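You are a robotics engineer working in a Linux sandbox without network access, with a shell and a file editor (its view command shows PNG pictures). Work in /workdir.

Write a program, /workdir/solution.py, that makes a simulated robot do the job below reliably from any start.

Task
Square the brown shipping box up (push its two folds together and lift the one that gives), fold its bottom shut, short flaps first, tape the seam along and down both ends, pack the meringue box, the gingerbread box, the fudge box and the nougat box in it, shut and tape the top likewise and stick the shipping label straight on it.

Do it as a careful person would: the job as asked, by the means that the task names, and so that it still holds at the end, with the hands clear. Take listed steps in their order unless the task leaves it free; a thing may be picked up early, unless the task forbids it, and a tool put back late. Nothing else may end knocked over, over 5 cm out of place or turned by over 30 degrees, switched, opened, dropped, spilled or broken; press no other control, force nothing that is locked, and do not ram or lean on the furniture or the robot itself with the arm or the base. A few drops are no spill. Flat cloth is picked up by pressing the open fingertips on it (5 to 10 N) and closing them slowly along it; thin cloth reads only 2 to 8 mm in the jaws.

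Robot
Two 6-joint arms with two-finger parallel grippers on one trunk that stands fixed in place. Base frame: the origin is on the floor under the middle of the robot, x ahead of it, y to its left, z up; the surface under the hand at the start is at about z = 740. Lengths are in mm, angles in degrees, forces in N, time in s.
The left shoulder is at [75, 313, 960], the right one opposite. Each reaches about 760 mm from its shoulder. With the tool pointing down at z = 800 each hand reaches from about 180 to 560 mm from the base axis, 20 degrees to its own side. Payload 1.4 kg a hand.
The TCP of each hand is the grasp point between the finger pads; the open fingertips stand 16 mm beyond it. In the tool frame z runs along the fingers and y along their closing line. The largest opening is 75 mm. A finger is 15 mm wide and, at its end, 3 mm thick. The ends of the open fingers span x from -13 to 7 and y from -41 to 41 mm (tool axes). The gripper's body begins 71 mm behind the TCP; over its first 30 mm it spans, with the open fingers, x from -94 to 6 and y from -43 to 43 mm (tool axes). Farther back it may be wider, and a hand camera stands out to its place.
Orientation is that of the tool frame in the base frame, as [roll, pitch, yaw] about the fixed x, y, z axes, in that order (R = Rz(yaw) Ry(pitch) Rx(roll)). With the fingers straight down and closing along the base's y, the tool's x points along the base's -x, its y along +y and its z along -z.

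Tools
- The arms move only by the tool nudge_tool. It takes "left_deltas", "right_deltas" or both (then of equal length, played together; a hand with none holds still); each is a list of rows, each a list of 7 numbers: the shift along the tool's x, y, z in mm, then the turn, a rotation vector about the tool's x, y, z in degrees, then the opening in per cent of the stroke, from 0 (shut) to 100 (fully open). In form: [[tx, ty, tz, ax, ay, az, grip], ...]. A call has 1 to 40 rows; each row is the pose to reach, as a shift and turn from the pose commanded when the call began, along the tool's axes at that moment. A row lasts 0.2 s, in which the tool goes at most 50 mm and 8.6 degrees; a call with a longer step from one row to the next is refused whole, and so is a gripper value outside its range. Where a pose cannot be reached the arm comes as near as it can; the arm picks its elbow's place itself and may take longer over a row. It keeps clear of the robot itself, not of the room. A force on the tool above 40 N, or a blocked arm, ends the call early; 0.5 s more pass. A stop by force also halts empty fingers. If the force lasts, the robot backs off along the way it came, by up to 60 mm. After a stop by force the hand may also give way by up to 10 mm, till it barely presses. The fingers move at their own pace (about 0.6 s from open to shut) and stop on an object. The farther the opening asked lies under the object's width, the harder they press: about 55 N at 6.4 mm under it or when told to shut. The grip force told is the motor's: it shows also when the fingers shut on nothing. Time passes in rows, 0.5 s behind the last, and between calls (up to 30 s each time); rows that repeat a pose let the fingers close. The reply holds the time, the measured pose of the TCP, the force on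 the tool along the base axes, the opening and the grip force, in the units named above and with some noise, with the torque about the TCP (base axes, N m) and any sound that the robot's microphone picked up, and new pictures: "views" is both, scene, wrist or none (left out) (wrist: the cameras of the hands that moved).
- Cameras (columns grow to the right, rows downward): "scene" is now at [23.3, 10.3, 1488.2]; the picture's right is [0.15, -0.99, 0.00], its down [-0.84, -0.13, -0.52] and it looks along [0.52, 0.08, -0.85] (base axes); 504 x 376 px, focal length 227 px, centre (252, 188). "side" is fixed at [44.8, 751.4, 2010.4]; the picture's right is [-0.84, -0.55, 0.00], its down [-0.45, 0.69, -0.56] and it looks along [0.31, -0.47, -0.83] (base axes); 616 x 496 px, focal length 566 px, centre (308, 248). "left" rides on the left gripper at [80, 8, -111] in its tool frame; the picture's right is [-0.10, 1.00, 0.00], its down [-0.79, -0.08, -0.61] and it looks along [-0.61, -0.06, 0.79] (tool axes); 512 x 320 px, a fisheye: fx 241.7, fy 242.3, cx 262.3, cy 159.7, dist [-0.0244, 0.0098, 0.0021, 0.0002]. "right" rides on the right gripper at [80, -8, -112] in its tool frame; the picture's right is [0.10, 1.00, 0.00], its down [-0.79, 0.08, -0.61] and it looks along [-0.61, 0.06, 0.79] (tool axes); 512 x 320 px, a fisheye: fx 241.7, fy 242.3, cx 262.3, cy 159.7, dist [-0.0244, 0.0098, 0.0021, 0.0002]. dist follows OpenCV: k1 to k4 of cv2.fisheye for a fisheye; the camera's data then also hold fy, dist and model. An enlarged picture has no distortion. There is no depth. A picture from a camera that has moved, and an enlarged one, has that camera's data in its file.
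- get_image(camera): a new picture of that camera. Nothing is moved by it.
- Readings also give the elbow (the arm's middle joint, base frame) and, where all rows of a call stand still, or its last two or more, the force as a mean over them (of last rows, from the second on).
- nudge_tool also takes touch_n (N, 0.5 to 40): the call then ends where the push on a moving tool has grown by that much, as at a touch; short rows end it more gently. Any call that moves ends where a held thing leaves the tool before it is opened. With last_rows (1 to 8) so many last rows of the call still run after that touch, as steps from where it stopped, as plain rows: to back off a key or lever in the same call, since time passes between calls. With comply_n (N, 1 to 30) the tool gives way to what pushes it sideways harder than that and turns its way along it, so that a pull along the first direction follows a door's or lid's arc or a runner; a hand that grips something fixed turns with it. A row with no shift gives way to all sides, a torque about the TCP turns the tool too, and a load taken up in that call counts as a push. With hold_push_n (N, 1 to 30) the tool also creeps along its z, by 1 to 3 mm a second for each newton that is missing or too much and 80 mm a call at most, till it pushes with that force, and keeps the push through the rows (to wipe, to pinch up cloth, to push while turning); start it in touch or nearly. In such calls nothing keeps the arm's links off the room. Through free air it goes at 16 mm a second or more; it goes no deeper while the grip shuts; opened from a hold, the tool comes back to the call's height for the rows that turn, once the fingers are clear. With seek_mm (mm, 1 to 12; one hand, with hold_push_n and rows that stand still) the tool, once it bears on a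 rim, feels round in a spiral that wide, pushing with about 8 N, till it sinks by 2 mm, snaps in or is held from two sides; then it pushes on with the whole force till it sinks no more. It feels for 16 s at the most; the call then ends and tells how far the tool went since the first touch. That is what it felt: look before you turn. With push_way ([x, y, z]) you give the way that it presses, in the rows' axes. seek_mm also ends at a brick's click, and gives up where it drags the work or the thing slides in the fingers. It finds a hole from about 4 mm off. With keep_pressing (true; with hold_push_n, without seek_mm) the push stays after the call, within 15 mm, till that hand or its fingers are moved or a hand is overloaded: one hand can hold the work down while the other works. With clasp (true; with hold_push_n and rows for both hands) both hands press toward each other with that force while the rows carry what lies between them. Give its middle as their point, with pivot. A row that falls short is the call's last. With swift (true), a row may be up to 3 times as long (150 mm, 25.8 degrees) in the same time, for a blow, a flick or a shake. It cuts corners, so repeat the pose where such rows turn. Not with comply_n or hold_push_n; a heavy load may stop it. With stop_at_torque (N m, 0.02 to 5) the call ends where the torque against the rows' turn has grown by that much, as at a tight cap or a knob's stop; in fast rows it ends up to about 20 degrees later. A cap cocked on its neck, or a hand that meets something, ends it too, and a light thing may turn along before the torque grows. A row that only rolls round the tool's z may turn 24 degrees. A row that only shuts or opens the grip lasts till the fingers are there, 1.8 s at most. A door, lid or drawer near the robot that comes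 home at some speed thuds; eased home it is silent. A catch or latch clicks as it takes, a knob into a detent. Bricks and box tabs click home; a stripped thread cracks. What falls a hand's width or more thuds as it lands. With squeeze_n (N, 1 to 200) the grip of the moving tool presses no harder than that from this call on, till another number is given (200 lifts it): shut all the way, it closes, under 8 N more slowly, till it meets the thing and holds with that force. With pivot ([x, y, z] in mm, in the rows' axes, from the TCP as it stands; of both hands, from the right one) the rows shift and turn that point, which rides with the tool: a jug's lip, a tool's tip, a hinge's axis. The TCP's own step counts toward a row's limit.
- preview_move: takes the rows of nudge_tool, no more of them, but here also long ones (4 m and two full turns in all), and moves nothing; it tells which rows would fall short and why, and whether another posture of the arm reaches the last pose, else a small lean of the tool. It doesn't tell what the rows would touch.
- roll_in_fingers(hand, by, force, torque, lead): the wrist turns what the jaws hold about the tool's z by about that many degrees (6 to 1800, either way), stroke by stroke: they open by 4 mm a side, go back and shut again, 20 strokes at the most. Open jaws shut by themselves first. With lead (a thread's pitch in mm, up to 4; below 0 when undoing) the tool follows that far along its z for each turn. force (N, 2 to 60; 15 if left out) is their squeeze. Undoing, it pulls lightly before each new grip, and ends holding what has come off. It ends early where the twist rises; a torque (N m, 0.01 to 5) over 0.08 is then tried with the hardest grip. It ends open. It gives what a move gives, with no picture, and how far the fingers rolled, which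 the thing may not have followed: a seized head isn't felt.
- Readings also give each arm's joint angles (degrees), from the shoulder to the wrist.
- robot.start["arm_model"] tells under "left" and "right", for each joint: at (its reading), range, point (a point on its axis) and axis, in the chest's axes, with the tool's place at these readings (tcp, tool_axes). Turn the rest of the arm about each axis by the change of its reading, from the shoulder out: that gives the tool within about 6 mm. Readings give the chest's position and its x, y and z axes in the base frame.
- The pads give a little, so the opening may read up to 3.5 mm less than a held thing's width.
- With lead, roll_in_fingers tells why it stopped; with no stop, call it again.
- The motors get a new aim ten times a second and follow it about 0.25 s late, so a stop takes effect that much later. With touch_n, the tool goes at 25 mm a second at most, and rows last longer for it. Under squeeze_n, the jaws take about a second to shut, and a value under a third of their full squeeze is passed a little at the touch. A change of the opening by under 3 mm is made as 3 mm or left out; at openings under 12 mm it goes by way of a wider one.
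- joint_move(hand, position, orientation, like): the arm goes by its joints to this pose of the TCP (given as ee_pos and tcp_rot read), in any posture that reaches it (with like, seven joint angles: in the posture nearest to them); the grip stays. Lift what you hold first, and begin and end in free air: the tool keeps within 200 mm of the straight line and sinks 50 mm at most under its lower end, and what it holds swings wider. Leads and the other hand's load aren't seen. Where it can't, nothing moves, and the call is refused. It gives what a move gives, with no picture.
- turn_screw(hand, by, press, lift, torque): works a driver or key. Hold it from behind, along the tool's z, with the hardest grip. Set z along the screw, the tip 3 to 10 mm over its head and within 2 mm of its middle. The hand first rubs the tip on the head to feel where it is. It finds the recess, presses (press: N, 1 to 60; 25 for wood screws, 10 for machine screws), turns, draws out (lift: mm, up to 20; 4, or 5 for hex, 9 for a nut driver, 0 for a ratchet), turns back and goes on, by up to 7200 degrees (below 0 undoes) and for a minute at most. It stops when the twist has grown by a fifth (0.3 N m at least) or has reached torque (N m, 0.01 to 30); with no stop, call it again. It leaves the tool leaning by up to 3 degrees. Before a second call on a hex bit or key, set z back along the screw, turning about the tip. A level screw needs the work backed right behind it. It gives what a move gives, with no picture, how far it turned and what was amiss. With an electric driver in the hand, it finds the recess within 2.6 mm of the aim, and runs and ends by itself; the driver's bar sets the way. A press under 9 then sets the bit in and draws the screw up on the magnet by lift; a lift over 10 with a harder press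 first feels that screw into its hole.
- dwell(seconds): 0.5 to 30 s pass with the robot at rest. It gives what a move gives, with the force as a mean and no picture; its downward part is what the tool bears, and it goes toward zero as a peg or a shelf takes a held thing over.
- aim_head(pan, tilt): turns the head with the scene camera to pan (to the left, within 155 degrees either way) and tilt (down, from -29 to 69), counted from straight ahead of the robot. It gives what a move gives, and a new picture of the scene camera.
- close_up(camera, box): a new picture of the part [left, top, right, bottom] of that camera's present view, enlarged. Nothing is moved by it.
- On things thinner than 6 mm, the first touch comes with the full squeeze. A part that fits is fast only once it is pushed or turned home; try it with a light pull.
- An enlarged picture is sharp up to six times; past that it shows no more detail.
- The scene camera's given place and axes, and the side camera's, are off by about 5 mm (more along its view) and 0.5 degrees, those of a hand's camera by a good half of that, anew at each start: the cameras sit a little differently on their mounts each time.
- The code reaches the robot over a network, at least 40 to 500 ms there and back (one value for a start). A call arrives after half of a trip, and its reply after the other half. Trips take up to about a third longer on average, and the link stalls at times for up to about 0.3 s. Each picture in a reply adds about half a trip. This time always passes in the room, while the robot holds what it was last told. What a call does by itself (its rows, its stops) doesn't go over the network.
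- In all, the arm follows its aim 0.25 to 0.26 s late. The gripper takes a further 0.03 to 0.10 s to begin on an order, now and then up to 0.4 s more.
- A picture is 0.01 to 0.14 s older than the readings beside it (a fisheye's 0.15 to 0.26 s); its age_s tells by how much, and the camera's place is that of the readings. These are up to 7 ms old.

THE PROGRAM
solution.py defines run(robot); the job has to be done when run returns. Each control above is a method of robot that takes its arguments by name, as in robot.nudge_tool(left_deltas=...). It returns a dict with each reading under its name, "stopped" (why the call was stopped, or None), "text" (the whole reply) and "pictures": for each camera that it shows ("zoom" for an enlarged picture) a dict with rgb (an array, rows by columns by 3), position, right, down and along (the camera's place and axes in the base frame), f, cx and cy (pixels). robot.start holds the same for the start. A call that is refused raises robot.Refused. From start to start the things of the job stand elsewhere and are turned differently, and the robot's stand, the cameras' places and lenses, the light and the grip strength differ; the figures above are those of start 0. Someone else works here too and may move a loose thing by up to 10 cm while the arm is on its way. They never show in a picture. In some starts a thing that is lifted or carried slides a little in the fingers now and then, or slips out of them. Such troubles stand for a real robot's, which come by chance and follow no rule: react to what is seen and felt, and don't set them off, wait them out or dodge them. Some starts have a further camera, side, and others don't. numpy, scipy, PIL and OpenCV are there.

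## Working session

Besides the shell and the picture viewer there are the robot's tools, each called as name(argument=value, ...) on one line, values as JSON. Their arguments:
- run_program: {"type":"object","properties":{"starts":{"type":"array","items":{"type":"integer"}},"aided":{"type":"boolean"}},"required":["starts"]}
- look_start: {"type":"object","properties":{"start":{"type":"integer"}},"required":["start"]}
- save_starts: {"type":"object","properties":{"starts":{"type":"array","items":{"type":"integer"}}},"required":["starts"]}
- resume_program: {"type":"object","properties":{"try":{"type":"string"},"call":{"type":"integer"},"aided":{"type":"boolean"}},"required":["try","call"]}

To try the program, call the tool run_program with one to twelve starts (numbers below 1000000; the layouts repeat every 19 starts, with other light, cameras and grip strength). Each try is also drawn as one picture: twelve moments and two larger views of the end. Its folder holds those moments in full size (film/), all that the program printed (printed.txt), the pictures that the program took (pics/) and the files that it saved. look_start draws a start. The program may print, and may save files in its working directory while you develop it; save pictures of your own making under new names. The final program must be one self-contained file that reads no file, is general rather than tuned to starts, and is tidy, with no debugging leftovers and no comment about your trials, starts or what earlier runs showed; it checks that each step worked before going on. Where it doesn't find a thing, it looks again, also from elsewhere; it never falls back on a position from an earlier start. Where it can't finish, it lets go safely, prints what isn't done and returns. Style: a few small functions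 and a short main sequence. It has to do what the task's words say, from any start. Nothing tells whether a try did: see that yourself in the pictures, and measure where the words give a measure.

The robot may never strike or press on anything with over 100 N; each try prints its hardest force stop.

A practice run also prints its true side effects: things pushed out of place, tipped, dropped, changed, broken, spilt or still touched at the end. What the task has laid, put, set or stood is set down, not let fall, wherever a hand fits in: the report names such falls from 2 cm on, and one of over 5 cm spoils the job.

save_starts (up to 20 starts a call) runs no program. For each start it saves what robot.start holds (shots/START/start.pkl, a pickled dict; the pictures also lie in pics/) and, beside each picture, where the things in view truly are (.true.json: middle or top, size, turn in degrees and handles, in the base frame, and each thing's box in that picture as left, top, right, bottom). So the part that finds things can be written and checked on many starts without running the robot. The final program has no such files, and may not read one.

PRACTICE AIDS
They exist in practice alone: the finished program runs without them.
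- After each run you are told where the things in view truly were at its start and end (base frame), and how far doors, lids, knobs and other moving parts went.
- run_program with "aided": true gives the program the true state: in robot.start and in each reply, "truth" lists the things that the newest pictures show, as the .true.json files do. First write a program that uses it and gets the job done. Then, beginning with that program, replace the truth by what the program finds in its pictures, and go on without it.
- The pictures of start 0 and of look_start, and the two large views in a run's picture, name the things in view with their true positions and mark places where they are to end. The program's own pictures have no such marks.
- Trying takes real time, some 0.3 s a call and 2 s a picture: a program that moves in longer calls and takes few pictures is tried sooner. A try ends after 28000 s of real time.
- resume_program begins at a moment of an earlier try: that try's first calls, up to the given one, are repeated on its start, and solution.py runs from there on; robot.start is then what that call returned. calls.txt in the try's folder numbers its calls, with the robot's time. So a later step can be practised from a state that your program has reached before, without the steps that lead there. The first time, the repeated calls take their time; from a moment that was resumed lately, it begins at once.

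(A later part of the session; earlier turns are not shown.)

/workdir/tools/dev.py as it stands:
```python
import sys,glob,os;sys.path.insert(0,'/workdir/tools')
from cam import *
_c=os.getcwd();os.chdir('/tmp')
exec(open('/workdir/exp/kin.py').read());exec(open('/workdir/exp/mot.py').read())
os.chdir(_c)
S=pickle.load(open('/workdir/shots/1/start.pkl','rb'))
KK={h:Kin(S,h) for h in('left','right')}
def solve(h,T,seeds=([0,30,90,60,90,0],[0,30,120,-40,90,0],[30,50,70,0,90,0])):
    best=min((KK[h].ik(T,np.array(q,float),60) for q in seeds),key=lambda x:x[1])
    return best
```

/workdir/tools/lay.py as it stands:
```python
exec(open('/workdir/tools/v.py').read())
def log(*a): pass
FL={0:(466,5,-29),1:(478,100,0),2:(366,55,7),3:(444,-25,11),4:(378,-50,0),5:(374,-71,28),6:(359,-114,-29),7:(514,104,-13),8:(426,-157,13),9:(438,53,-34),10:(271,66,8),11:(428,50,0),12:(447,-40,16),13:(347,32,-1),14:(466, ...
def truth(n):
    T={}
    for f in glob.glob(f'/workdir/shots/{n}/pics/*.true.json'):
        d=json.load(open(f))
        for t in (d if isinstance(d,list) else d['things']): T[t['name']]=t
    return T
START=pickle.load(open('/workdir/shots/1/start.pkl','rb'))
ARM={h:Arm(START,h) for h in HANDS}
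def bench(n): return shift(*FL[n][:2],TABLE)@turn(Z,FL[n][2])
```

```bash
cd /workdir; cat src/i_tape.py src/j_pack.py src/k_label.py src/m_main.py
```

```text
# ---------------------------------------------------------------- taping

# A seam frame lies on the middle of the seam: x toward the end nearer the robot, z up.
END, RIM = LONG + CARD, 12.0     # where the end walls are, and the roller's radius


def hold_shut(rig, seat):
    """Press both long flaps down with the left hand's two fingers."""
    holder = seat @ hand((0, 78, LID), -90, 62)
    aside = frame(-5 * seat[:3, 0])
    rig.grip({"left": 72})
    rig.travel({"left": aside @ shift(z=85) @ holder})
    confirm(rig, BOX)
    rig.settle("left")
    rig.move({"left": aside @ shift(z=45) @ holder}, 40)
    rig.move({"left": shift(z=20) @ holder}, 40, {"left": -10 * Z})
    rig.arms["left"].grip = 64
    rig.move({"left": holder}, 40, {"left": -20 * Z})
    rig.rest()
    height = rig.pose("left")[2, 3] - holder[2, 3]
    dev(rig, "shut! %.1f" % height)
    check(height < 12, "the long flaps don't go down")
    rig.move({"left": rig.pose("left")}, 30, {"left": -20 * Z - 4.5 * seat[:3, 1]})


def hold_down(rig, seat):
    """Press on the taped top with the left hand's tips, so that the box stays while its end is taped."""
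    presser = seat @ hand((58, 15, LID + 2), -160, 62, -60)
    rig.grip({"left": 0})
    rig.travel({"left": shift(z=8) @ presser @ shift(z=-28)})
    rig.settle("left")
    rig.move({"left": presser}, 40)
    rig.bear({"left": presser}, {"left": -12 * Z})


def let_go(rig, away):
    rig.ease({"left": [rig.goal("left"), shift(z=30) @ rig.goal("left") @ shift(z=-away)]})
    rig.park("left")


def run_tape(rig, seat, force):
    """Roll the tape up the far end, along the seam and down the near end, and cut it there."""
    seam, arm, wall = seat @ shift(z=LID) @ turn(Z, 90), rig.arms["right"], END + RIM

    def pose(s, z, slope):
        """The hand, with the roller at (s, z) and the handle rising at this slope behind it."""
        return seam @ aim((s, 0, z), Y, (-cos(slope), 0, -sin(slope))) @ frame(-ROLLER) @ arm.grasp

    def roller():
        return at(inv(seam) @ rig.pose("right"), arm.point)

    def note(*a):
        log(np.array(a, float), roller(), "trim", seam[:3, :3].T @ arm.trim, rig.sounds.count("rip"), rig.sounds.count("snap"), "L", at(inv(seam), rig.pose("left")[:3, 3]), *((seam[:3, :3].T @ rig.last[h + "_force"]).round() for h in HANDS))

    def bring(s, z, slope, ahead=0, down=0, within=2):
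        rig.reach({"right": pose(s, z, slope)}, {"right": seam[:3, :3] @ (ahead, 0, -down)}, within=within)
        note(s, z, slope, ahead, down)

    def hover(s, z, slope):
        rig.ease({"right": pose(s, z, slope)}, 40)
        rig.settle("right")
        note(s, z, slope)

    def roll(s, z, slope, ahead=0, down=0):
        press = seam[:3, :3] @ (ahead, 0, -down)
        rig.move({"right": pose(s, z, slope)}, 30, {"right": press + arm.trim})
        note(s, z, slope, ahead, down)
        check(arm.catch_up(press, 6) < 35 and unit(press) @ seam[:3, :3] @ (roller() - (s, 0, z)) < 25,
              "the roller has left its track")

    def land(s):
        """Set the roller on the top, as near to its edge as it stays."""
        for s in (s, s + 10):
            hover(s, RIM + 9, 97)
            bring(s, RIM, 97, 0, 2, within=3)
            bring(s, RIM, 97, 0, 6, within=3)
            if roller()[2] > 0:
                return bring(s, RIM, 97, 0, force, within=3)
            hover(far - 8, 24, 97)
        raise Miss("the roller finds no footing on the top")

    def lean_on(s, z, slope, way):
        """Press the roller on an end wall, harder and harder; returns where it feels the wall."""
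        felt = []
        for ahead in (2, 4, 6, force - 2):
            bring(s, z, slope, way * ahead, within=4)
            felt.append(roller()[0] - 1.3 * way * ahead)
            if abs(felt[-1] - s) > 22:
                dev(rig, "slides!")
                rig.ease({"right": pose(s - 25 * way, z, slope)})
                raise Miss("the box slides away from the roller")
        return felt[-1]

    rig.travel({"right": pose(-wall - 35, 10, 97)})
    hold_shut(rig, seat)
    hover(-wall - 22, -68, 97)
    dev(rig, "before!")
    rig.sounds = ""
    far = lean_on(-wall, -68, 97, 1)
    for z in (-57, -46, -35, -24, -13):
        roll(far, z, 97, force - 2)
    dev(rig, "wall1!")
    check("rip" in rig.sounds, "the tape doesn't take")
    bring(far, -8, 97, 5, within=4)
    bring(far - 1, -6, 97, 0.01, within=4)
    rig.press("left", -14 * Z)
    hover(far - 2, RIM + 9, 97)
    land(far + 31)
    for s in range(-87, 107, 12):
        roll(s, RIM, np.interp(s, (-99, -20, 50, 100), (97, 72, 55, 47)), 0, force)
        if s == -39:
            dev(rig, "mid!")
            let_go(rig, 40)
        if s == 93:
            hold_down(rig, seat)
    bring(106, RIM + 1, 47, 0, 0.01, within=4)
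    rig.press("left", -20 * Z + 4.5 * seat[:3, 1])
    hover(wall + 14, RIM + 4, 47)
    hover(wall + 12, -15, 47)
    near = lean_on(wall, -15, 47, -1)
    for z in (-27, -40, -53, -66):
        roll(near, z, 47, 2 - force)
    dev(rig, "down!")
    for slope in (53, 59):
        bring(near, -66, slope, -6, within=4)
    rig.ease({"right": [pose(wall + 30, -66, 60), pose(wall + 30, 40, 60)]}, 40)
    let_go(rig, 0)


def tape_gaps(rig, seat):
    """How many centimetres of the seam and of the near end show no tape."""
    picture, seam = rig.look(at(seat, 30 * Z), 150), seat @ shift(z=LID) @ turn(Z, 90)
    line = [(s, 0) for s in range(-100, 105, 10)] + [(END, z) for z in (-12, -22, -32)]
    tint = tints(picture, at(seam, [[(s, y, z) for y in (-12, -8, 8, 12, -44, -36, 36, 44)] for s, z in line]))
    orange = tint[..., 0] - tint[..., 1]
    contrast = orange[:, :4].mean(1) - orange[:, 4:].mean(1)
    log("tape", (100 * contrast).round())
    return np.sum(contrast < 0.07)


def tape(rig, lower):
    """Tape the upper end; where that leaves gaps, once more and harder."""
    seat, _ = bring_box(rig, TAPING, lower, CREASED, SHUT)
    for force in (11, 14):
        hold_gun(rig, WIELD)
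        run_tape(rig, seat, force)
        rig.park()
        seat, _ = find_box(rig, lower, SHUT)
        if tape_gaps(rig, seat) < 2:
            return
    raise Miss("the tape has gaps")

# ---------------------------------------------------------------- packing

# Each hand packs two things side by side in the half of the box that is farther from it.
BERTHS = (("left", 29), ("left", -29), ("right", 29), ("right", -29))
FLOOR = 2 * CARD - LID                                # the height of the box's floor in its seat


def take_sweet(rig, name, side):
    """Pick a sweet box up by its long sides, with the hand slanting along it."""
    (length, width, height), _ = SWEETS[name]

    def grasp(pitch, lean=0, end=0):
        return turn(Z, end) @ hand((length / 2 - 34, 0, max(height - 19, 12 + abs(lean) / 5)), 0, pitch, lean=lean)

    def trouble(way):
        poses = [shift(z=z) @ rig.places[name] @ grasp(*way) for z in (0, 90)]
        return rig.trouble(side, poses, rig.around(name), width + 24) + abs(way[1]) / 3

    way = easiest([(pitch, lean, end) for pitch in (57, 63, 51, 70, 45, 78, 39, 86)
                   for lean in (0, 10, -10, 20, -20) for end in (0, 180)], trouble)
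    rig.grip({side: width + 24})
    rig.travel({side: shift(z=90) @ rig.places[name] @ grasp(*way)})
    T = confirm(rig, name, side) @ grasp(*way)
    rig.move({side: shift(z=32) @ T})
    rig.settle(side)
    rig.move({side: T}, 50)
    rig.settle(side)
    rig.grip({side: 0}, squeeze=22)
    rig.rest()
    dev(rig, "grip %.1f" % rig.opening(side))
    check(abs(rig.opening(side) - width) < 6, f"the fingers missed the {name}")
    rig.arms[side].hold(name, grasp(way[0]), [(x, 0, height / 2, 30) for x in (-28, 0, 28)])
    del rig.rooms[name]
    rig.move({side: shift(z=90) @ T}, 100)


def stow(rig, name, seat, side, row):
    """Set a held sweet box down in its berth; the slanting hand only just fits in."""
    (length, width, _), _ = SWEETS[name]
    base, arm = seat @ turn(Z, -90 * WAYS[side]), rig.arms[side]
    pitch = np.clip(-np.degrees(np.arcsin(arm.grasp[2, 2])), 53, 63)
    ends = at(hand((0, 0, 0), 0, pitch) @ inv(arm.grasp), [(-length / 2, 0, 0), (length / 2, 0, 0)])

    def pose(height, back=0, slant=0):
        T = base @ hand((68 - 1.1 * (pitch - 57) - back, row, height - ends[:, 2].min()), 0, pitch)
        return turn(np.cross(T[:3, 3] - arm.pivots[0], Z) * (1, 1, 0) / 450, slant, T[:3, 3]) @ T

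    slant = easiest((0, 5, 10, 15, 20), lambda slant: arm.strain(pose(BRIM + 20, 20, slant)))
    way = [pose(BRIM + 20, 20, slant), pose(BRIM - 45, 4, slant / 3), pose(BRIM - 110), pose(FLOOR + 12)]
    rig.travel({side: way[0]})
    confirm(rig, BOX)
    for T in way:
        rig.move({side: T}, 60)
        rig.settle(side)
        dev(rig, "in")
    rig.move({side: pose(FLOOR - 2)}, 25)
    rig.rest()
    high = rig.pose(side)[2, 3] - pose(FLOOR)[2, 3]
    dev(rig, "down! %.1f" % high)
    check(abs(rig.opening(side) - width) < 6 and high < 15, f"the {name} didn't get down to the box's floor")
    rig.grip({side: width + 9})
    arm.hold()
    rig.move({side: way[2::-1]}, 80)


def pack(rig, name):
    seat, _ = bring_box(rig, FOLDING, SHUT, OPEN)
    side = next((side for side in HANDS if rig.arms[side].thing == name), None)
    if not side:
        y = find(rig, name)[1, 3]
        side = max(rig.berths, key=lambda berth: WAYS[berth[0]] * y)[0]
        take_sweet(rig, name, side)
    berth = next(berth for berth in rig.berths if berth[0] == side)
    stow(rig, name, seat, *berth)
    rig.berths.remove(berth)
    rig.park()

# ---------------------------------------------------------------- the label

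def take_label(rig, spot):
    """Pinch the label's free end at a slant, in a grasp that also suits its spot, and peel it off the feeder."""
    def way(grasp):
        places = (-40, 35), (-35, -8), (0, -8), (0, 0), (3, 25), (10, 55), (-20, 100)
        return [label @ shift(x, 0, z) @ grasp for x, z in places]

    label = find(rig, LABEL)
    grasps = [hand((-41, 0, 12.5), 0, 30, roll) @ turn(Y, veer) for veer in (0, -15, 15, -30, 30) for roll in (-90, 90)]
    grasp = easiest(grasps, lambda grasp: rig.trouble("left", way(grasp) + [spot @ grasp], rig.around(LABEL, BOX), 42))
    above, before, under, on, *peeling = way(grasp)
    rig.grip({"left": 42})
    rig.travel({"left": above})
    rig.move({"left": before}, 80)
    confirm(rig, LABEL)
    rig.settle("left")
    rig.move({"left": under}, 30)
    rig.settle("left")
    rig.grip({"left": 14})
    rig.move({"left": on}, 30)
    rig.settle("left")
    rig.grip({"left": 0})
    dev(rig, "pinch! %.1f" % rig.opening("left"), label[:3, 3], 110)
    rig.arms["left"].hold(LABEL, grasp, [(x, 0, 0, 38) for x in (-19, 19)])
    rig.move({"left": peeling}, 30)
    rig.park()
    if label_shows(rig, label, 25)[1] > 0.75:
        rig.arms["left"].hold()
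        raise Miss("the label stayed on the feeder")


def label_shows(rig, guess, spread):
    """Where a label lies near a guess, and how well its edges show."""
    T, fit = locate(Edges(rig.look(guess[:3, 3], 110)), SHAPES[LABEL].lines, guess, (spread, spread, 0, 0, 0, 20))
    log("label", (inv(guess) @ T)[:3, 3], round(apart(T, guess)[1], 1), round(fit, 2))
    return T, fit


def lay_label(rig, label):
    """Lay the held label down, far end first, and press it on with the right hand's tips."""
    def held(x, z):
        return label @ shift(x, 0, z) @ grasp

    def dab(x):
        T = label @ hand((x, 0, 0), *way)
        rig.ease({"right": [rig.goal("right"), shift(z=max(T[2, 3] + 16 - rig.goal("right")[2, 3], 0)) @ rig.goal("right")]})
        rig.move({"right": shift(z=14) @ T}, 80)
        rig.settle("right")
        rig.move({"right": T}, 30)
        rig.reach({"right": T}, {"right": -10 * Z})
        dev(rig, "dab", None, 110)

    def trouble(way):
        T = label @ hand((5, 0, 0), *way)
        return right.strain(T) + max(25 - spacing(right.balls(right.solve(T)[0]), left.balls(left.goal)[:-2]), 0)

    left, right = (rig.arms[side] for side in HANDS)
    grasp = left.grasp
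    rig.grip({"right": 0})
    rig.travel({"left": held(22, 100)})
    confirm(rig, BOX)
    for x, z in ((22, 62), (19, 50), (10, 30), (3, 12), (0, 2)):
        rig.move({"left": held(x, z)}, 30)
        rig.settle("left")
    dev(rig, "laid!", None, 130)
    way = easiest([(toward, pitch, roll) for roll in (0, 40, -40) for pitch in (60, 54) for toward in (60, 90, 120, 150)], trouble)
    rig.travel({"right": label @ hand((38, 0, 60), *way)})
    dab(38)
    dab(5)
    rig.grip({"left": 13})
    left.hold()
    rig.move({"left": [held(-35, 4), held(-50, 70)]}, 30)
    rig.park("left")
    dab(-38)
    rig.ease({"right": [rig.goal("right"), shift(z=40) @ rig.goal("right")]})
    rig.park()


def stick_label(rig):
    """Stick the label on the left half of the top, along the seam."""
    middle_of_half = shift(SHORT / 2, 0, LID) @ turn(Z, -90)
    if rig.arms["left"].thing != LABEL:
        take_label(rig, rig.places[BOX] @ middle_of_half)
    lay_label(rig, find_box(rig, SHUT, SHUT)[0] @ middle_of_half)
    aimed = find_box(rig, SHUT, SHUT)[0] @ middle_of_half
    label, fit = label_shows(rig, aimed, 25)
    check(fit > 0.6 and apart(label, aimed)[1] < 8, "the label doesn't lie straight on the box")

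# ---------------------------------------------------------------- the job

def look_round(rig):
    """Park the arms, learn the head's height over the table from the flat box, and find the things."""
    for side in HANDS:
        rig.anchor(side)
    rig.swing(dict.fromkeys(HANDS, PARKED))
    rig.camera = rig.note(rig.robot.aim_head(pan=0, tilt=55))["pictures"]["scene"]
    bench, _ = find_lying(rig, (3,))
    shape = lying(2)
    seen, _ = locate(Edges(rig.look(bench[:3, 3], 165)), shape.lines, bench, (12, 12, 18, 1, 1, 1), shape.solids, rig.blocks())
    rig.camera_error = shift(z=TABLE - seen[2, 3]) @ rig.camera_error
    log("camera z", TABLE - seen[2, 3])
    for name in SHAPES:
        find(rig, name)


def closing(end, lower):
    return [(f"fold the {end}'s short flaps", fold_short, lower), (f"fold the {end}'s long flaps", fold_long, lower),
            (f"tape the {end}", tape, lower), ("put the tape gun back", put_gun)]


STEPS = [("find the things", look_round), *((f"calibrate the {side} arm", calibrate, side) for side in HANDS),
         ("square the box up", square_up), ("stand it bottom up", stand_up), *closing("bottom", OPEN),
         ("turn the box over", turn_over), *((f"pack the {name}", pack, name) for name in SWEETS),
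         *closing("top", SHUT), ("stick the label on", stick_label)]


TRIES = 4


def attempt(rig, step, *arguments):
    """Try a step up to four times, with the hands drawn back in between; returns what went wrong last, if it failed."""
    trouble = None
    for _ in range(TRIES):
        try:
            if trouble:
                rig.withdraw()
            step(rig, *arguments)
            return None
        except (Miss, rig.robot.Refused) as miss:
            log("MISS", step.__name__, miss)
            trouble = str(miss)
    return trouble


def run(robot):
    rig = Rig(robot)
    for i, (name, step, *arguments) in enumerate(STEPS):
        trouble = attempt(rig, step, *arguments)
        if trouble:
            attempt(rig, Rig.withdraw)
            if GUN in (arm.thing for arm in rig.arms.values()):
                attempt(rig, put_gun)
            print(f"Stopped, because {trouble}. Not done:", "; ".join(name for name, *_ in STEPS[i:]))
            return
```

```bash
cd /workdir; cat mk.sh; cat exp/dev.py; cat l.sh m.sh; ls runs | tail -30
```

```text
#!/bin/bash
# [MIN=minutes] mk.sh ['python lines'] : dev build
cd /workdir; cat src/[a-y]_*.py exp/dev.py > solution.py; echo "DEADLINE=$(( $(date +%s) + 60*${MIN:-600} ))" >> solution.py; echo "$1" >> solution.py; python3 -m py_compile solution.py

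# ---- dev helpers
import pickle,os,time as _time
np.set_printoptions(precision=1,suppress=True,linewidth=200)
LOG=open('log.txt','w');ALL=set();CUR=[''];NOPIC=[False]
def log(*a): print(*a,file=LOG,flush=True)
def things(r): return {t['name'].replace('brown shipping box','').strip():t for t in r.get('truth',[])}
class Counted:
    def __init__(s,robot,n=0): s._r,s.n,s.start,s.Refused=robot,n,robot.start,robot.Refused
    def __getattr__(s,k):
        f=getattr(s._r,k)
        def g(**a):
            s.n+=1;r=f(**a)
            for l in r['text'].splitlines():
                if 'heard' in l and 'rip' not in l: log('  #%d'%s.n,l)
            return r
        return g
def dev(g,tag,P=None,rad=240):
    if NOPIC[0] or not('!' in tag or CUR[0] in ALL): return
    if BOX not in g.places: return
    if P is None: P=g.places[BOX][:3,3]*(1,1,0)+(0,0,850)
    if isinstance(P,str): r={};im=g.look(g.pose(P)[:3,3],45 if rad==240 else rad,P)['rgb'][:,:,::-1].copy()
    else:
        p=g.side or g.camera;P=np.array(P,float);size=np.array(p['rgb'].shape[1::-1])
        half=np.minimum(size/size[1]*rad*scale(p,P),size/2).astype(int);m=np.clip(project(p,P),half,size-half).astype(int)
        r=g.robot.close_up(camera='side' if g.side else 'scene',box=np.r_[m-half,m+half].tolist());im=r['pictures']['zoom']['rgb'][:,:,::-1].copy()
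    os.makedirs('s',exist_ok=True)
    cv2.putText(im,'%d %s'%(g.robot.n,tag),(4,22),0,.7,(0,255,255),2);cv2.imwrite('s/%04d.png'%g.robot.n,im)
    t=things(r)
    if g.arms['right'].thing==GUN:
        log('   gun',(g.pose('right')@inv(g.arms['right'].grasp))[:3,3],at(g.pose('right'),g.arms['right'].point),'box',g.places[BOX][:3,3],[{a:b for a,b in v.items() if a in('centre','top','handles','yaw','tilt')} for k,v in t.items() if 'gun' in k])
    log('#%d'%g.robot.n,tag,'|',' '.join(f"{''.join(w[0] for w in k.split())}={v['now']:.0f}" for k,v in sorted(t.items()) if 'now' in v and abs(v['now'])>1.6),'| in',t.get('inside',{}).get('top'),t.get('inside',{}).get('yaw'),'| tips',g.pose('left')[:3,3],g.pose('right')[:3,3],'| F',np.round(g.last['left_force']).astype(int),np.round(g.last['right_force']).astype(int))
def save(g,name):
    os.makedirs('ck',exist_ok=True)
    pickle.dump(({n:(dict((k,tuple(s)) for k,s in v.items()) if n=='shapes' else v) for n,v in vars(g).items() if n not in('robot','arms')},{h:vars(a) for h,a in g.arms.items()},g.robot.n),open(f'ck/{name}.pkl','wb'))
def load(robot,path):
    G,A,n=pickle.load(open(path,'rb'))
    g=Rig.__new__(Rig);vars(g).update(G);g.robot=Counted(robot,n);g.arms={};g.shapes={k:Shape(*s) for k,s in g.shapes.items()}
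    for h in A: g.arms[h]=Arm.__new__(Arm);vars(g.arms[h]).update(A[h])
    return g
UN=[0]
def unreach(*a):
    UN[0]+=1
    if UN[0]<4 or UN[0]%20==0: log('UNREACH',UN[0],*a)
_attempt,_Rig,_steps=attempt,Rig.__init__,list(STEPS)
def attempt(g,step,*a):
    i=next((i for i,s in enumerate(_steps) if s[1:]==(step,*a) and i>getattr(g,'done',-1)),None);CUR[0]=step.__name__;UN[0]=0
    if i is not None: save(g,'%02d'%i)
    log('==',i,step.__name__,'call',g.robot.n,'t=%.0f'%g.last['time'],_time.strftime('%H:%M'))
    if i is not None and _time.time()>DEADLINE: log('DEADLINE');raise SystemExit
    r=_attempt(g,step,*a)
    if r: log('GAVE UP')
    if i is not None: g.done=i
    if i==len(_steps)-1 and not r: log('ALL DONE t=%.0f'%g.last['time'],_time.strftime('%H:%M'))
    return r
NO=int(os.getcwd().split('start')[-1].split('_')[0]) if 'start' in os.getcwd() else -1
_calibrate=calibrate
def calibrate(g,side):
    f='/workdir/cache/%d_%s.npy'%(NO,side)
    if os.path.exists(f): g.arms[side].error=np.load(f);return
    _calibrate(g,side);np.save(f,g.arms[side].error)
for _i in (1,2): _steps[_i]=(_steps[_i][0],calibrate,_steps[_i][2])
_withdraw=Rig.withdraw
def withdraw(g): dev(g,'miss!');_withdraw(g)
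Rig.withdraw=withdraw
_run=run
def run(robot):
    global STEPS
    if RESUME and robot.start['time']>1:
        R=RESUME[NO] if isinstance(RESUME,dict) else RESUME
        g=load(robot,'/workdir/runs/%s/ck/%02d.pkl'%R);STEPS=_steps[R[1]:LAST+1];Rig.__init__=lambda s,r:vars(s).update(vars(g))
    else:
        STEPS=_steps[:LAST+1];robot=Counted(robot)
        if NO in EXP: STEPS=_steps[:EXP[NO][0]]+[('exp',*EXP[NO][1:])]
        def init(s,r): _Rig(s,r);s.side=r.start['pictures'].get('side')
        Rig.__init__=init
    _run(robot)
RESUME,LAST,EXP=None,99,{}
def tries(n):
    global TRIES
    TRIES=n
#!/bin/bash
# l.sh RUN [grep-pattern] : condensed log
cd /workdir; for d in runs/$1*; do echo "### $d"; grep -E "${2:-^==|MISS|STOP|UNREACH|heard|DONE|route}" $d/log.txt | cut -c1-${W:-200}; tail -n 6 $d/printed.txt | cut -c1-200; done
#!/bin/bash
# m.sh RUN from to [cols height]: montage of dev shots between two call numbers
cd /workdir; d=$(ls -d runs/$1* | head -1); python3 tools/mont.py view/a.png ${4:-5} ${5:-300} $(for f in $d/s/*.png; do n=$((10#$(basename $f .png))); [ $n -ge $2 -a $n -le $3 ] && echo $f; done)
096_start0
096_start10
096_start17
096_start6
096_start7
096_start8
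097_start0
097_start10
097_start14
097_start15
097_start17
097_start2
097_start20
097_start39
097_start4
097_start6
097_start7
097_start8
098_start0
098_start10
098_start13
098_start14
098_start17
098_start2
098_start4
098_start5
098_start6
098_start7
098_start8
098_start9
```

```bash
cd /workdir; grep -hE "bent|^flaps|flat!|rightoff" runs/098_start{0,2,5,7,13,14}/log.txt | cut -c1-190 | head -90
```

```text
flaps (0, -3, 3, 6) [406.7  -2.5 871. ] 14.9 0.51
flaps (0, -3, 3, 6) [406.6  -2.3 871. ] 15.1 0.52
flaps (0, 81, 0, 81) [408.9   0.9 871. ] 14.8 0.64
flaps (0, 78, 0, 81) [408.6   1.  871. ] 14.9 0.63
flaps (0, 86, 39, 86) [412.4   1.7 871. ] 15.2 0.6
#223 flat! | bbf=39 btf=-6 bw=91 fbf=3 lbf=85 lw=89 rbf=87 rw=89 | in [402.0, -13.0, 916.0] -77.0 | tips [296.6  60.2 973.1] [474.7  16.1 922.3] | F [-1 -1  1] [12  5  7]
flaps (45, 88, 39, 88) [443.5  -9.  871. ] 69.7 0.61
flaps (45, 88, 39, 88) [443.5  -9.2 871. ] 69.7 0.59
flaps (0, -3, 0, 6) [405.5  -2.4 871. ] 15.4 0.46
flaps (0, 0, 3, 6) [406.2  -2.4 871. ] 15.0 0.47
flaps (-3, 78, 0, 90) [411.4  -2.2 871. ] 13.6 0.5
flaps (-3, 78, 0, 90) [410.8  -2.1 871. ] 13.7 0.49
flaps (0, 86, 42, 86) [412.2  -2.2 871. ] 14.0 0.49
#288 flat! | bbf=71 bw=92 lbf=88 lw=88 rbf=89 rw=88 | in [411.0, -2.0, 916.0] -76.0 | tips [308.1  58.1 974.1] [458.6   5.7 934.3] | F [3 0 1] [12  9  9]
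flaps (39, 88, 45, 88) [441.9  -9.1 871. ] 67.5 0.56
flaps (39, 88, 45, 88) [441.8  -9.  871. ] 67.3 0.56
flaps (90, 90, 90, 90) [441.2  -6.1 871. ] 66.9 0.46
flaps (90, 90, 90, 90) [441.6  -5.6 871. ] 66.8 0.46
flaps (3, 0, 3, 0) [371.1 -74.6 792.5] 86.7 0.51
flaps (3, 0, 3, 0) [370.9 -74.7 792.5] 86.6 0.53
flaps (0, 0, 0, 0) [401.8  -5.  792.5] 15.5 0.52
flaps (3, 0, 0, 0) [408.3  -8.4 792.5] 15.7 0.54
flaps (0, -3, 0, 3) [409.1 -13.2 792.5] 14.9 0.52
flaps (0, -3, 0, 0) [405.4  -9.1 792.5] 14.7 0.54
flaps (0, 0, 0, 0) [406.3  -9.7 792.5] 15.0 0.54
flaps (3, 78, 0, 78) [405.6  -9.3 792.5] 14.9 0.62
flaps (0, 0, 3, 6) [411.2  -7.5 871. ] 14.1 0.44
flaps (0, 0, 3, 3) [411.2  -7.5 871. ] 14.1 0.45
flaps (-3, 78, 0, 90) [415.  -8. 871.] 16.7 0.46
flaps (-3, 78, 0, 87) [416.1  -6.2 871. ] 14.0 0.48
flaps (0, 86, 42, 86) [419.3  -5.3 871. ] 13.6 0.48
#290 flat! | bbf=38 btf=-5 bw=92 fbf=3 lbf=84 lw=88 rbf=88 rw=88 | in [415.0, -7.0, 916.0] -79.0 | tips [309.1  54.6 972.6] [483.9  11.7 922.5] | F [-4  2  1] [11  5  9]
flaps (42, 88, 36, 88) [441.  -14.1 871. ] 63.7 0.51
flaps (42, 88, 36, 88) [441. -14. 871.] 63.6 0.51
flaps (45, 88, 39, 88) [432.  -13.6 871. ] 62.6 0.55
flaps (45, 88, 42, 88) [432.4   2.6 871. ] 53.9 0.49
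flaps (45, 88, 42, 88) [446.1 -14.3 871. ] 66.5 0.55
flaps (0, 0, 3, 0) [414.4  22.6 871. ] 16.8 0.44
flaps (0, 0, 3, 0) [414.5  22.9 871. ] 16.9 0.44
flaps (0, 78, 0, 63) [418.1  25.3 871. ] 13.4 0.49
flaps (0, 78, 0, 63) [417.2  25.  871. ] 13.7 0.49
flaps (0, 78, 3, 87) [417.3  25.2 871. ] 13.4 0.49
flaps (0, 78, 0, 87) [416.6  25.  871. ] 13.3 0.49
flaps (0, 86, 42, 86) [418.8  24.9 871. ] 13.0 0.49
#255 flat! | bbf=70 bw=92 fbf=2 lbf=88 lw=88 rbf=89 rw=88 | in [403.0, 10.0, 916.0] -79.0 | tips [307.9  84.8 971.1] [466.8  31.  934.9] | F [1 0 0] [-2 -6  6]
flaps (33, 88, 42, 88) [443.5  31.7 871. ] 67.3 0.5
flaps (33, 88, 42, 88) [443.5  31.9 871. ] 67.3 0.52
flaps (33, 88, 42, 88) [443.   32.1 871. ] 67.3 0.52
flaps (33, 88, 42, 88) [443.5  31.8 871. ] 67.2 0.51
flaps (0, 0, 3, 0) [404.8  -8.2 871. ] 15.3 0.45
flaps (0, 0, 3, 0) [404.5  -8.2 871. ] 15.2 0.45
flaps (0, 78, 0, 84) [407.3  -7.6 871. ] 12.2 0.51
flaps (0, 78, 0, 84) [407.1  -7.6 871. ] 12.2 0.51
flaps (0, 86, 42, 86) [409.6 -11.  871. ] 12.5 0.5
#296 flat! | bbf=49 btf=-2 bw=92 fbf=4 lbf=85 lw=88 rbf=89 rw=88 | in [383.0, -21.0, 915.0] -82.0 | tips [290.2  49.5 969.2] [447.1 -12.1 933.8] | F [-1  0  0] [10  3 13]
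flaps (42, 88, 39, 88) [437.9 -17.  871. ] 63.9 0.54
flaps (42, 88, 39, 88) [438.3 -16.8 871. ] 63.9 0.54
flaps (36, 88, 42, 88) [439.   14.2 871. ] 54.6 0.49
flaps (36, 88, 39, 88) [442.4 -10.3 871. ] 66.3 0.56
flaps (0, -3, 3, 6) [406.8 -12.9 871. ] 16.0 0.46
flaps (0, 0, 3, 3) [406.6 -13.  871. ] 15.7 0.49
flaps (0, 78, 0, 87) [408.9  -9.3 871. ] 14.4 0.47
flaps (-3, 81, 0, 87) [410.5  -9.4 871. ] 14.3 0.47
flaps (0, 86, 42, 86) [409.9  -9.2 871. ] 14.3 0.48
#218 flat! | bbf=90 bw=91 lbf=90 lw=89 rbf=90 rw=89 | in [410.0, -10.0, 916.0] -76.0 | tips [308.5  52.  973. ] [438.3 -15.8 922.1] | F [ 4 -2  2] [ 4 -1  7]
flaps (45, 88, 51, 88) [439.   -8.7 871. ] 67.1 0.5
flaps (42, 88, 51, 88) [439.9  -7.8 871. ] 67.6 0.52
flaps (90, 90, 90, 90) [440.9  -3.8 871. ] 67.5 0.44
flaps (90, 90, 90, 90) [441.   -3.8 871. ] 67.3 0.44
flaps (0, 0, 3, 3) [405.4  -0.2 792.5] 67.9 0.44
flaps (0, 0, 3, 3) [405.2  -0.3 792.5] 68.0 0.44
flaps (0, 0, 0, 0) [401.2  -9.8 792.5] 14.8 0.48
flaps (0, 0, 0, 0) [407.1  -9.  792.5] 15.5 0.5
flaps (0, 0, 0, 3) [405.4  -9.8 792.5] 15.4 0.47
flaps (0, 0, 0, 0) [404.5  -9.5 792.5] 15.4 0.5
flaps (0, 0, 0, 0) [405.   -5.6 792.5] 15.0 0.5
flaps (0, 81, 0, 81) [406.4  -5.8 792.5] 15.2 0.54
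flaps (0, 81, 0, 81) [406.3  -5.6 792.5] 15.1 0.54
flaps (0, 86, 30, 86) [407.6  -8.  792.5] 15.2 0.54
#759 flat! | bbf=90 btf=90 bw=91 lbf=90 ltf=90 lw=89 rtf=90 rw=89 | in [411.0, -11.0, 748.0] 105.0 | tips [305.3  51.5 895.3] [451.4  -7.5 841.8] | F [ 4 -1  0] [ 9  2 11]
flaps (45, 88, 54, 88) [438.5 -10.7 792.5] 66.1 0.63
flaps (42, 88, 54, 88) [438.3 -10.6 792.5] 66.0 0.6
flaps (90, 90, 90, 90) [438.3 -10.7 792.5] 66.2 0.47
```

```bash
cd /workdir; cat tools/dry.py tools/fake.py tools/sub.py; cat /tmp/c.py; nproc; ls cache | wc -l
```

```text
exec(open('/workdir/tools/lay.py').read())
import collections,inspect,os
GUNS={6:(389,-410,18),7:(387,-248,20),8:(486,-410,-6),9:(413,-232,-4),12:(420,-330,0),17:(505,-290,0)}
for n in range(114,124):
    s,r,z,w,q=pickle.load(open(f'/workdir/runs/085_start{n}/out.pkl','rb'))
    if n%19 in GUNS:
        G=locate(Edges(z[2]),SHAPES[GUN].lines,spot(z[2],SHAPES[GUN])[0][0],(8,8,0,0,0,8),SHAPES[GUN].solids)[0];GUNS[n%19]=(*G[:2,3],heading(G[:3,0]))
EASEL=670
def layout(n):
    T=truth(n);L={}
    for k in SWEETS: L[k]=shift(*T[k]['centre'][:2],TABLE)@turn(Z,T[k]['yaw'])
    L[LABEL]=shift(*T[LABEL]['centre'])@turn(Z,T[LABEL]['yaw']+90)
    g=GUNS.get(n) or (*T['red tape gun']['handles'][0][:2],T['red tape gun']['yaw'])
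    L[GUN]=shift(*g[:2],TABLE+29)@turn(Z,g[2]);return L
def dev(*a): pass
def unreach(*a): pass
def check(*a): pass
def confirm(rig,name,*a): return rig.places[name]
def find(rig,name): return rig.places[name]
def find_lying(rig,skews):
    if skews==SKEWS: return rig.places[BOX],(90 if rig.erected else 3)
    if skews[0]==55: rig.erected=True
    return rig.places[BOX],skews[0]
def search(rig,shapes): return 96,rig.places[BOX],None
def find_box(rig,lower,*ups):
    upper=ups[0] if len(ups)!=2 else ups[1] if ups[1] in(HALF,CREASED) else ups[0]
    S=rig.places[BOX]@shift(z=TABLE+(LID if lower==SHUT else BRIM)-rig.places[BOX][2,3])
    return rig.remember(BOX,S,None,[box_room(upper)]),upper
def see_gun(rig,side): return rig.pose(side)@inv(rig.arms[side].grasp)
def tape_gaps(*a): return 0
def label_shows(rig,g,s): return g,0.7
class Dry(Rig):
    def __init__(s,n):
        s.robot=type('R',(),{'start':START});Rig.__init__(s,s.robot);s.erected=False;s.worst={};s.step='';s.notes=[]
        for a in s.arms.values(): a.read=a.goal=a.told=PARKED.copy()
        for k,T in layout(n).items(): s.remember(k,T,SHAPES[k])
        s.remember(BOX,bench(n),lying(3))
    def rest(s,*a): pass
    def take_up(s): pass
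    def settle(s,*a): pass
    def bear(s,p,f): s.move(p);return dict.fromkeys(p,np.eye(4))
    def touch(s,p): s.move(p);return dict.fromkeys(p,1)
    def grip(s,o,squeeze=0):
        for h,v in o.items(): s.arms[h].grip=v/.75
    def bad(s,k,v,lim):
        if v<lim:
            f=[f for f in inspect.stack(0) if 'src/' in f.filename and 'c_robot' not in f.filename][0]
            key=(s.step,k)
            if v<s.worst.get(key,(99,))[0]: s.worst[key]=(v,f'{f.function}:{f.lineno}')
    def play(s,commands,**o):
        for i in range(len(next(iter(commands.values())))):
            for h in commands: s.arms[h].read=QS[h].pop(0)
            B={h:a.balls(a.read) for h,a in s.arms.items()}
            for h in commands:
                a=s.arms[h];b=B[h]
                for k,bl in s.rooms.items():
                    if k not in(BOX,a.thing,s.target) or 0: s.bad(h[0]+'-'+k[:3],clearance(b,bl),6)
                s.bad(h[0]+'-easel',clearance(b,[block(shift(EASEL,0,TABLE)@turn(Y,30),(0,-450,0),(300,450,300))]),0)
                s.bad(h[0]+'-trunk',a.leeway(a.read),5)
                s.bad(h[0]+'-limit',np.minimum(a.read-a.limits[0],a.limits[1]-a.read).min(),2)
                s.bad(h[0]+'-table',(b[:,2]-b[:,3])[:len(b)-len(a.held)].min()-TABLE,-16)
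            l,r=(B[h][:len(B[h])-len(s.arms[h].held)] for h in HANDS)
            s.bad('arms',(np.linalg.norm(l[:,None,:3]-r[:,:3],axis=2)-l[:,3:]-r[:,3]).min(),10)
        for h in commands: s.arms[h].told=commands[h][-1]
QS={h:[] for h in HANDS};RIG=[None]
_cmd,_solve=Arm.command,Arm.solve
def command(a,q):
    QS['left' if a is RIG[0].arms['left'] else 'right'].append(q);return _cmd(a,q)
Arm.command=command
def unreach(side,miss,*q):
    RIG[0].bad(side[0]+'-reach',-(q[1] if miss=='travel' else miss),-1)
def log(*a):
    if not isinstance(a[0],str): return
    if a[0] in('room','terms') and len(RIG[0].notes)<4: RIG[0].notes.append(' '.join(map(str,a[1:])))
    if a[0]=='easiest' and a[-1]>float(os.environ.get('E',12)): RIG[0].notes.append('%s %s %.0f'%(RIG[0].step,*a[2:]))
def dry(n,steps):
    g=RIG[0]=Dry(n)
    for i,(name,step,*a) in enumerate(STEPS):
        if i<3 or i>max(steps): continue
        g.step='%d%s'%(i,step.__name__[:6]);g.target={pack:a and a[0],stick_label:LABEL,tape:GUN,put_gun:GUN}.get(step)
        if i in steps: step(g,*a)
        else:
            if step==square_up: g.remember(BOX,g.places[BOX]@shift(y=-146),lying(90))
            elif step==pack: g.rooms.pop(a[0])
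            elif step!=put_gun: g.remember(BOX,station(g,*(TAPING if step in(fold_long,tape,turn_over) else FOLDING),BRIM if i<9 else LID),None,[box_room()])
    return g
if __name__=='__main__' and len(sys.argv)>1:
    for n in eval(sys.argv[1]):
        g=dry(n,eval(sys.argv[2]) if len(sys.argv)>2 else range(30))
        print(n,'; '.join(f'{s} {k} {v:.0f} {w}' for (s,k),(v,w) in g.worst.items()),g.notes or '',flush=True)
exec(open('/workdir/tools/lay.py').read())
def log(*a): print('   ',*a)
class F(Rig):
    def __init__(s,cam,pics):
        s.robot=type('R',(),{'start':START});Rig.__init__(s,s.robot);s.camera=cam;s.pics=list(pics)
        for a in s.arms.values(): a.read=PARKED.copy()
    def look(s,*a): return s.pics.pop(0) if len(s.pics)>1 else s.pics[0]
def sub(p,*pairs):
    p='/workdir/'+p;s=open(p).read()
    for a,b in zip(pairs[::2],pairs[1::2]):
        assert a in s,(p,a)
        s=s.replace(a,b)
    open(p,'w').write(s)
exec(open('/workdir/tools/fake.py').read())
ims=[]
for run,n in (('17',648),('6',None),('14',None)):
    fs=sorted(glob.glob(f'runs/098_start{run}/pics/*_zoom.png'),key=lambda f:int(os.path.basename(f).split('_')[0]))
    f=f'runs/098_start{run}/pics/{n}_zoom.png' if n else fs[-2] if run=='6' else [f for f in fs if int(os.path.basename(f).split('_')[0])>610][0]
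    p=loadpic(f);g=F(loadpic(f'runs/098_start{run}/pics/004_scene.png'),[p])
    c=card_map(g,p);ims+=[p['rgb'][:,:,::-1],cv2.resize(np.dstack([np.uint8(c*127+128)]*3),p['rgb'].shape[1::-1],interpolation=0)]
    light=np.log(cv2.resize(p["rgb"],c.shape[::-1],interpolation=cv2.INTER_AREA)+np.float32(1));t=table_tint(g.camera)
    w=light[...,0]-light[...,2]-t[0]+t[1];s=t[2]-light.mean(2)
    ims.append(cv2.resize(cv2.applyColorMap(np.uint8(np.clip(w*400+100,0,255)),cv2.COLORMAP_JET),p['rgb'].shape[1::-1],interpolation=0))
    print(run,t,p['rgb'].shape)
sheet(ims,3)
2
28
```

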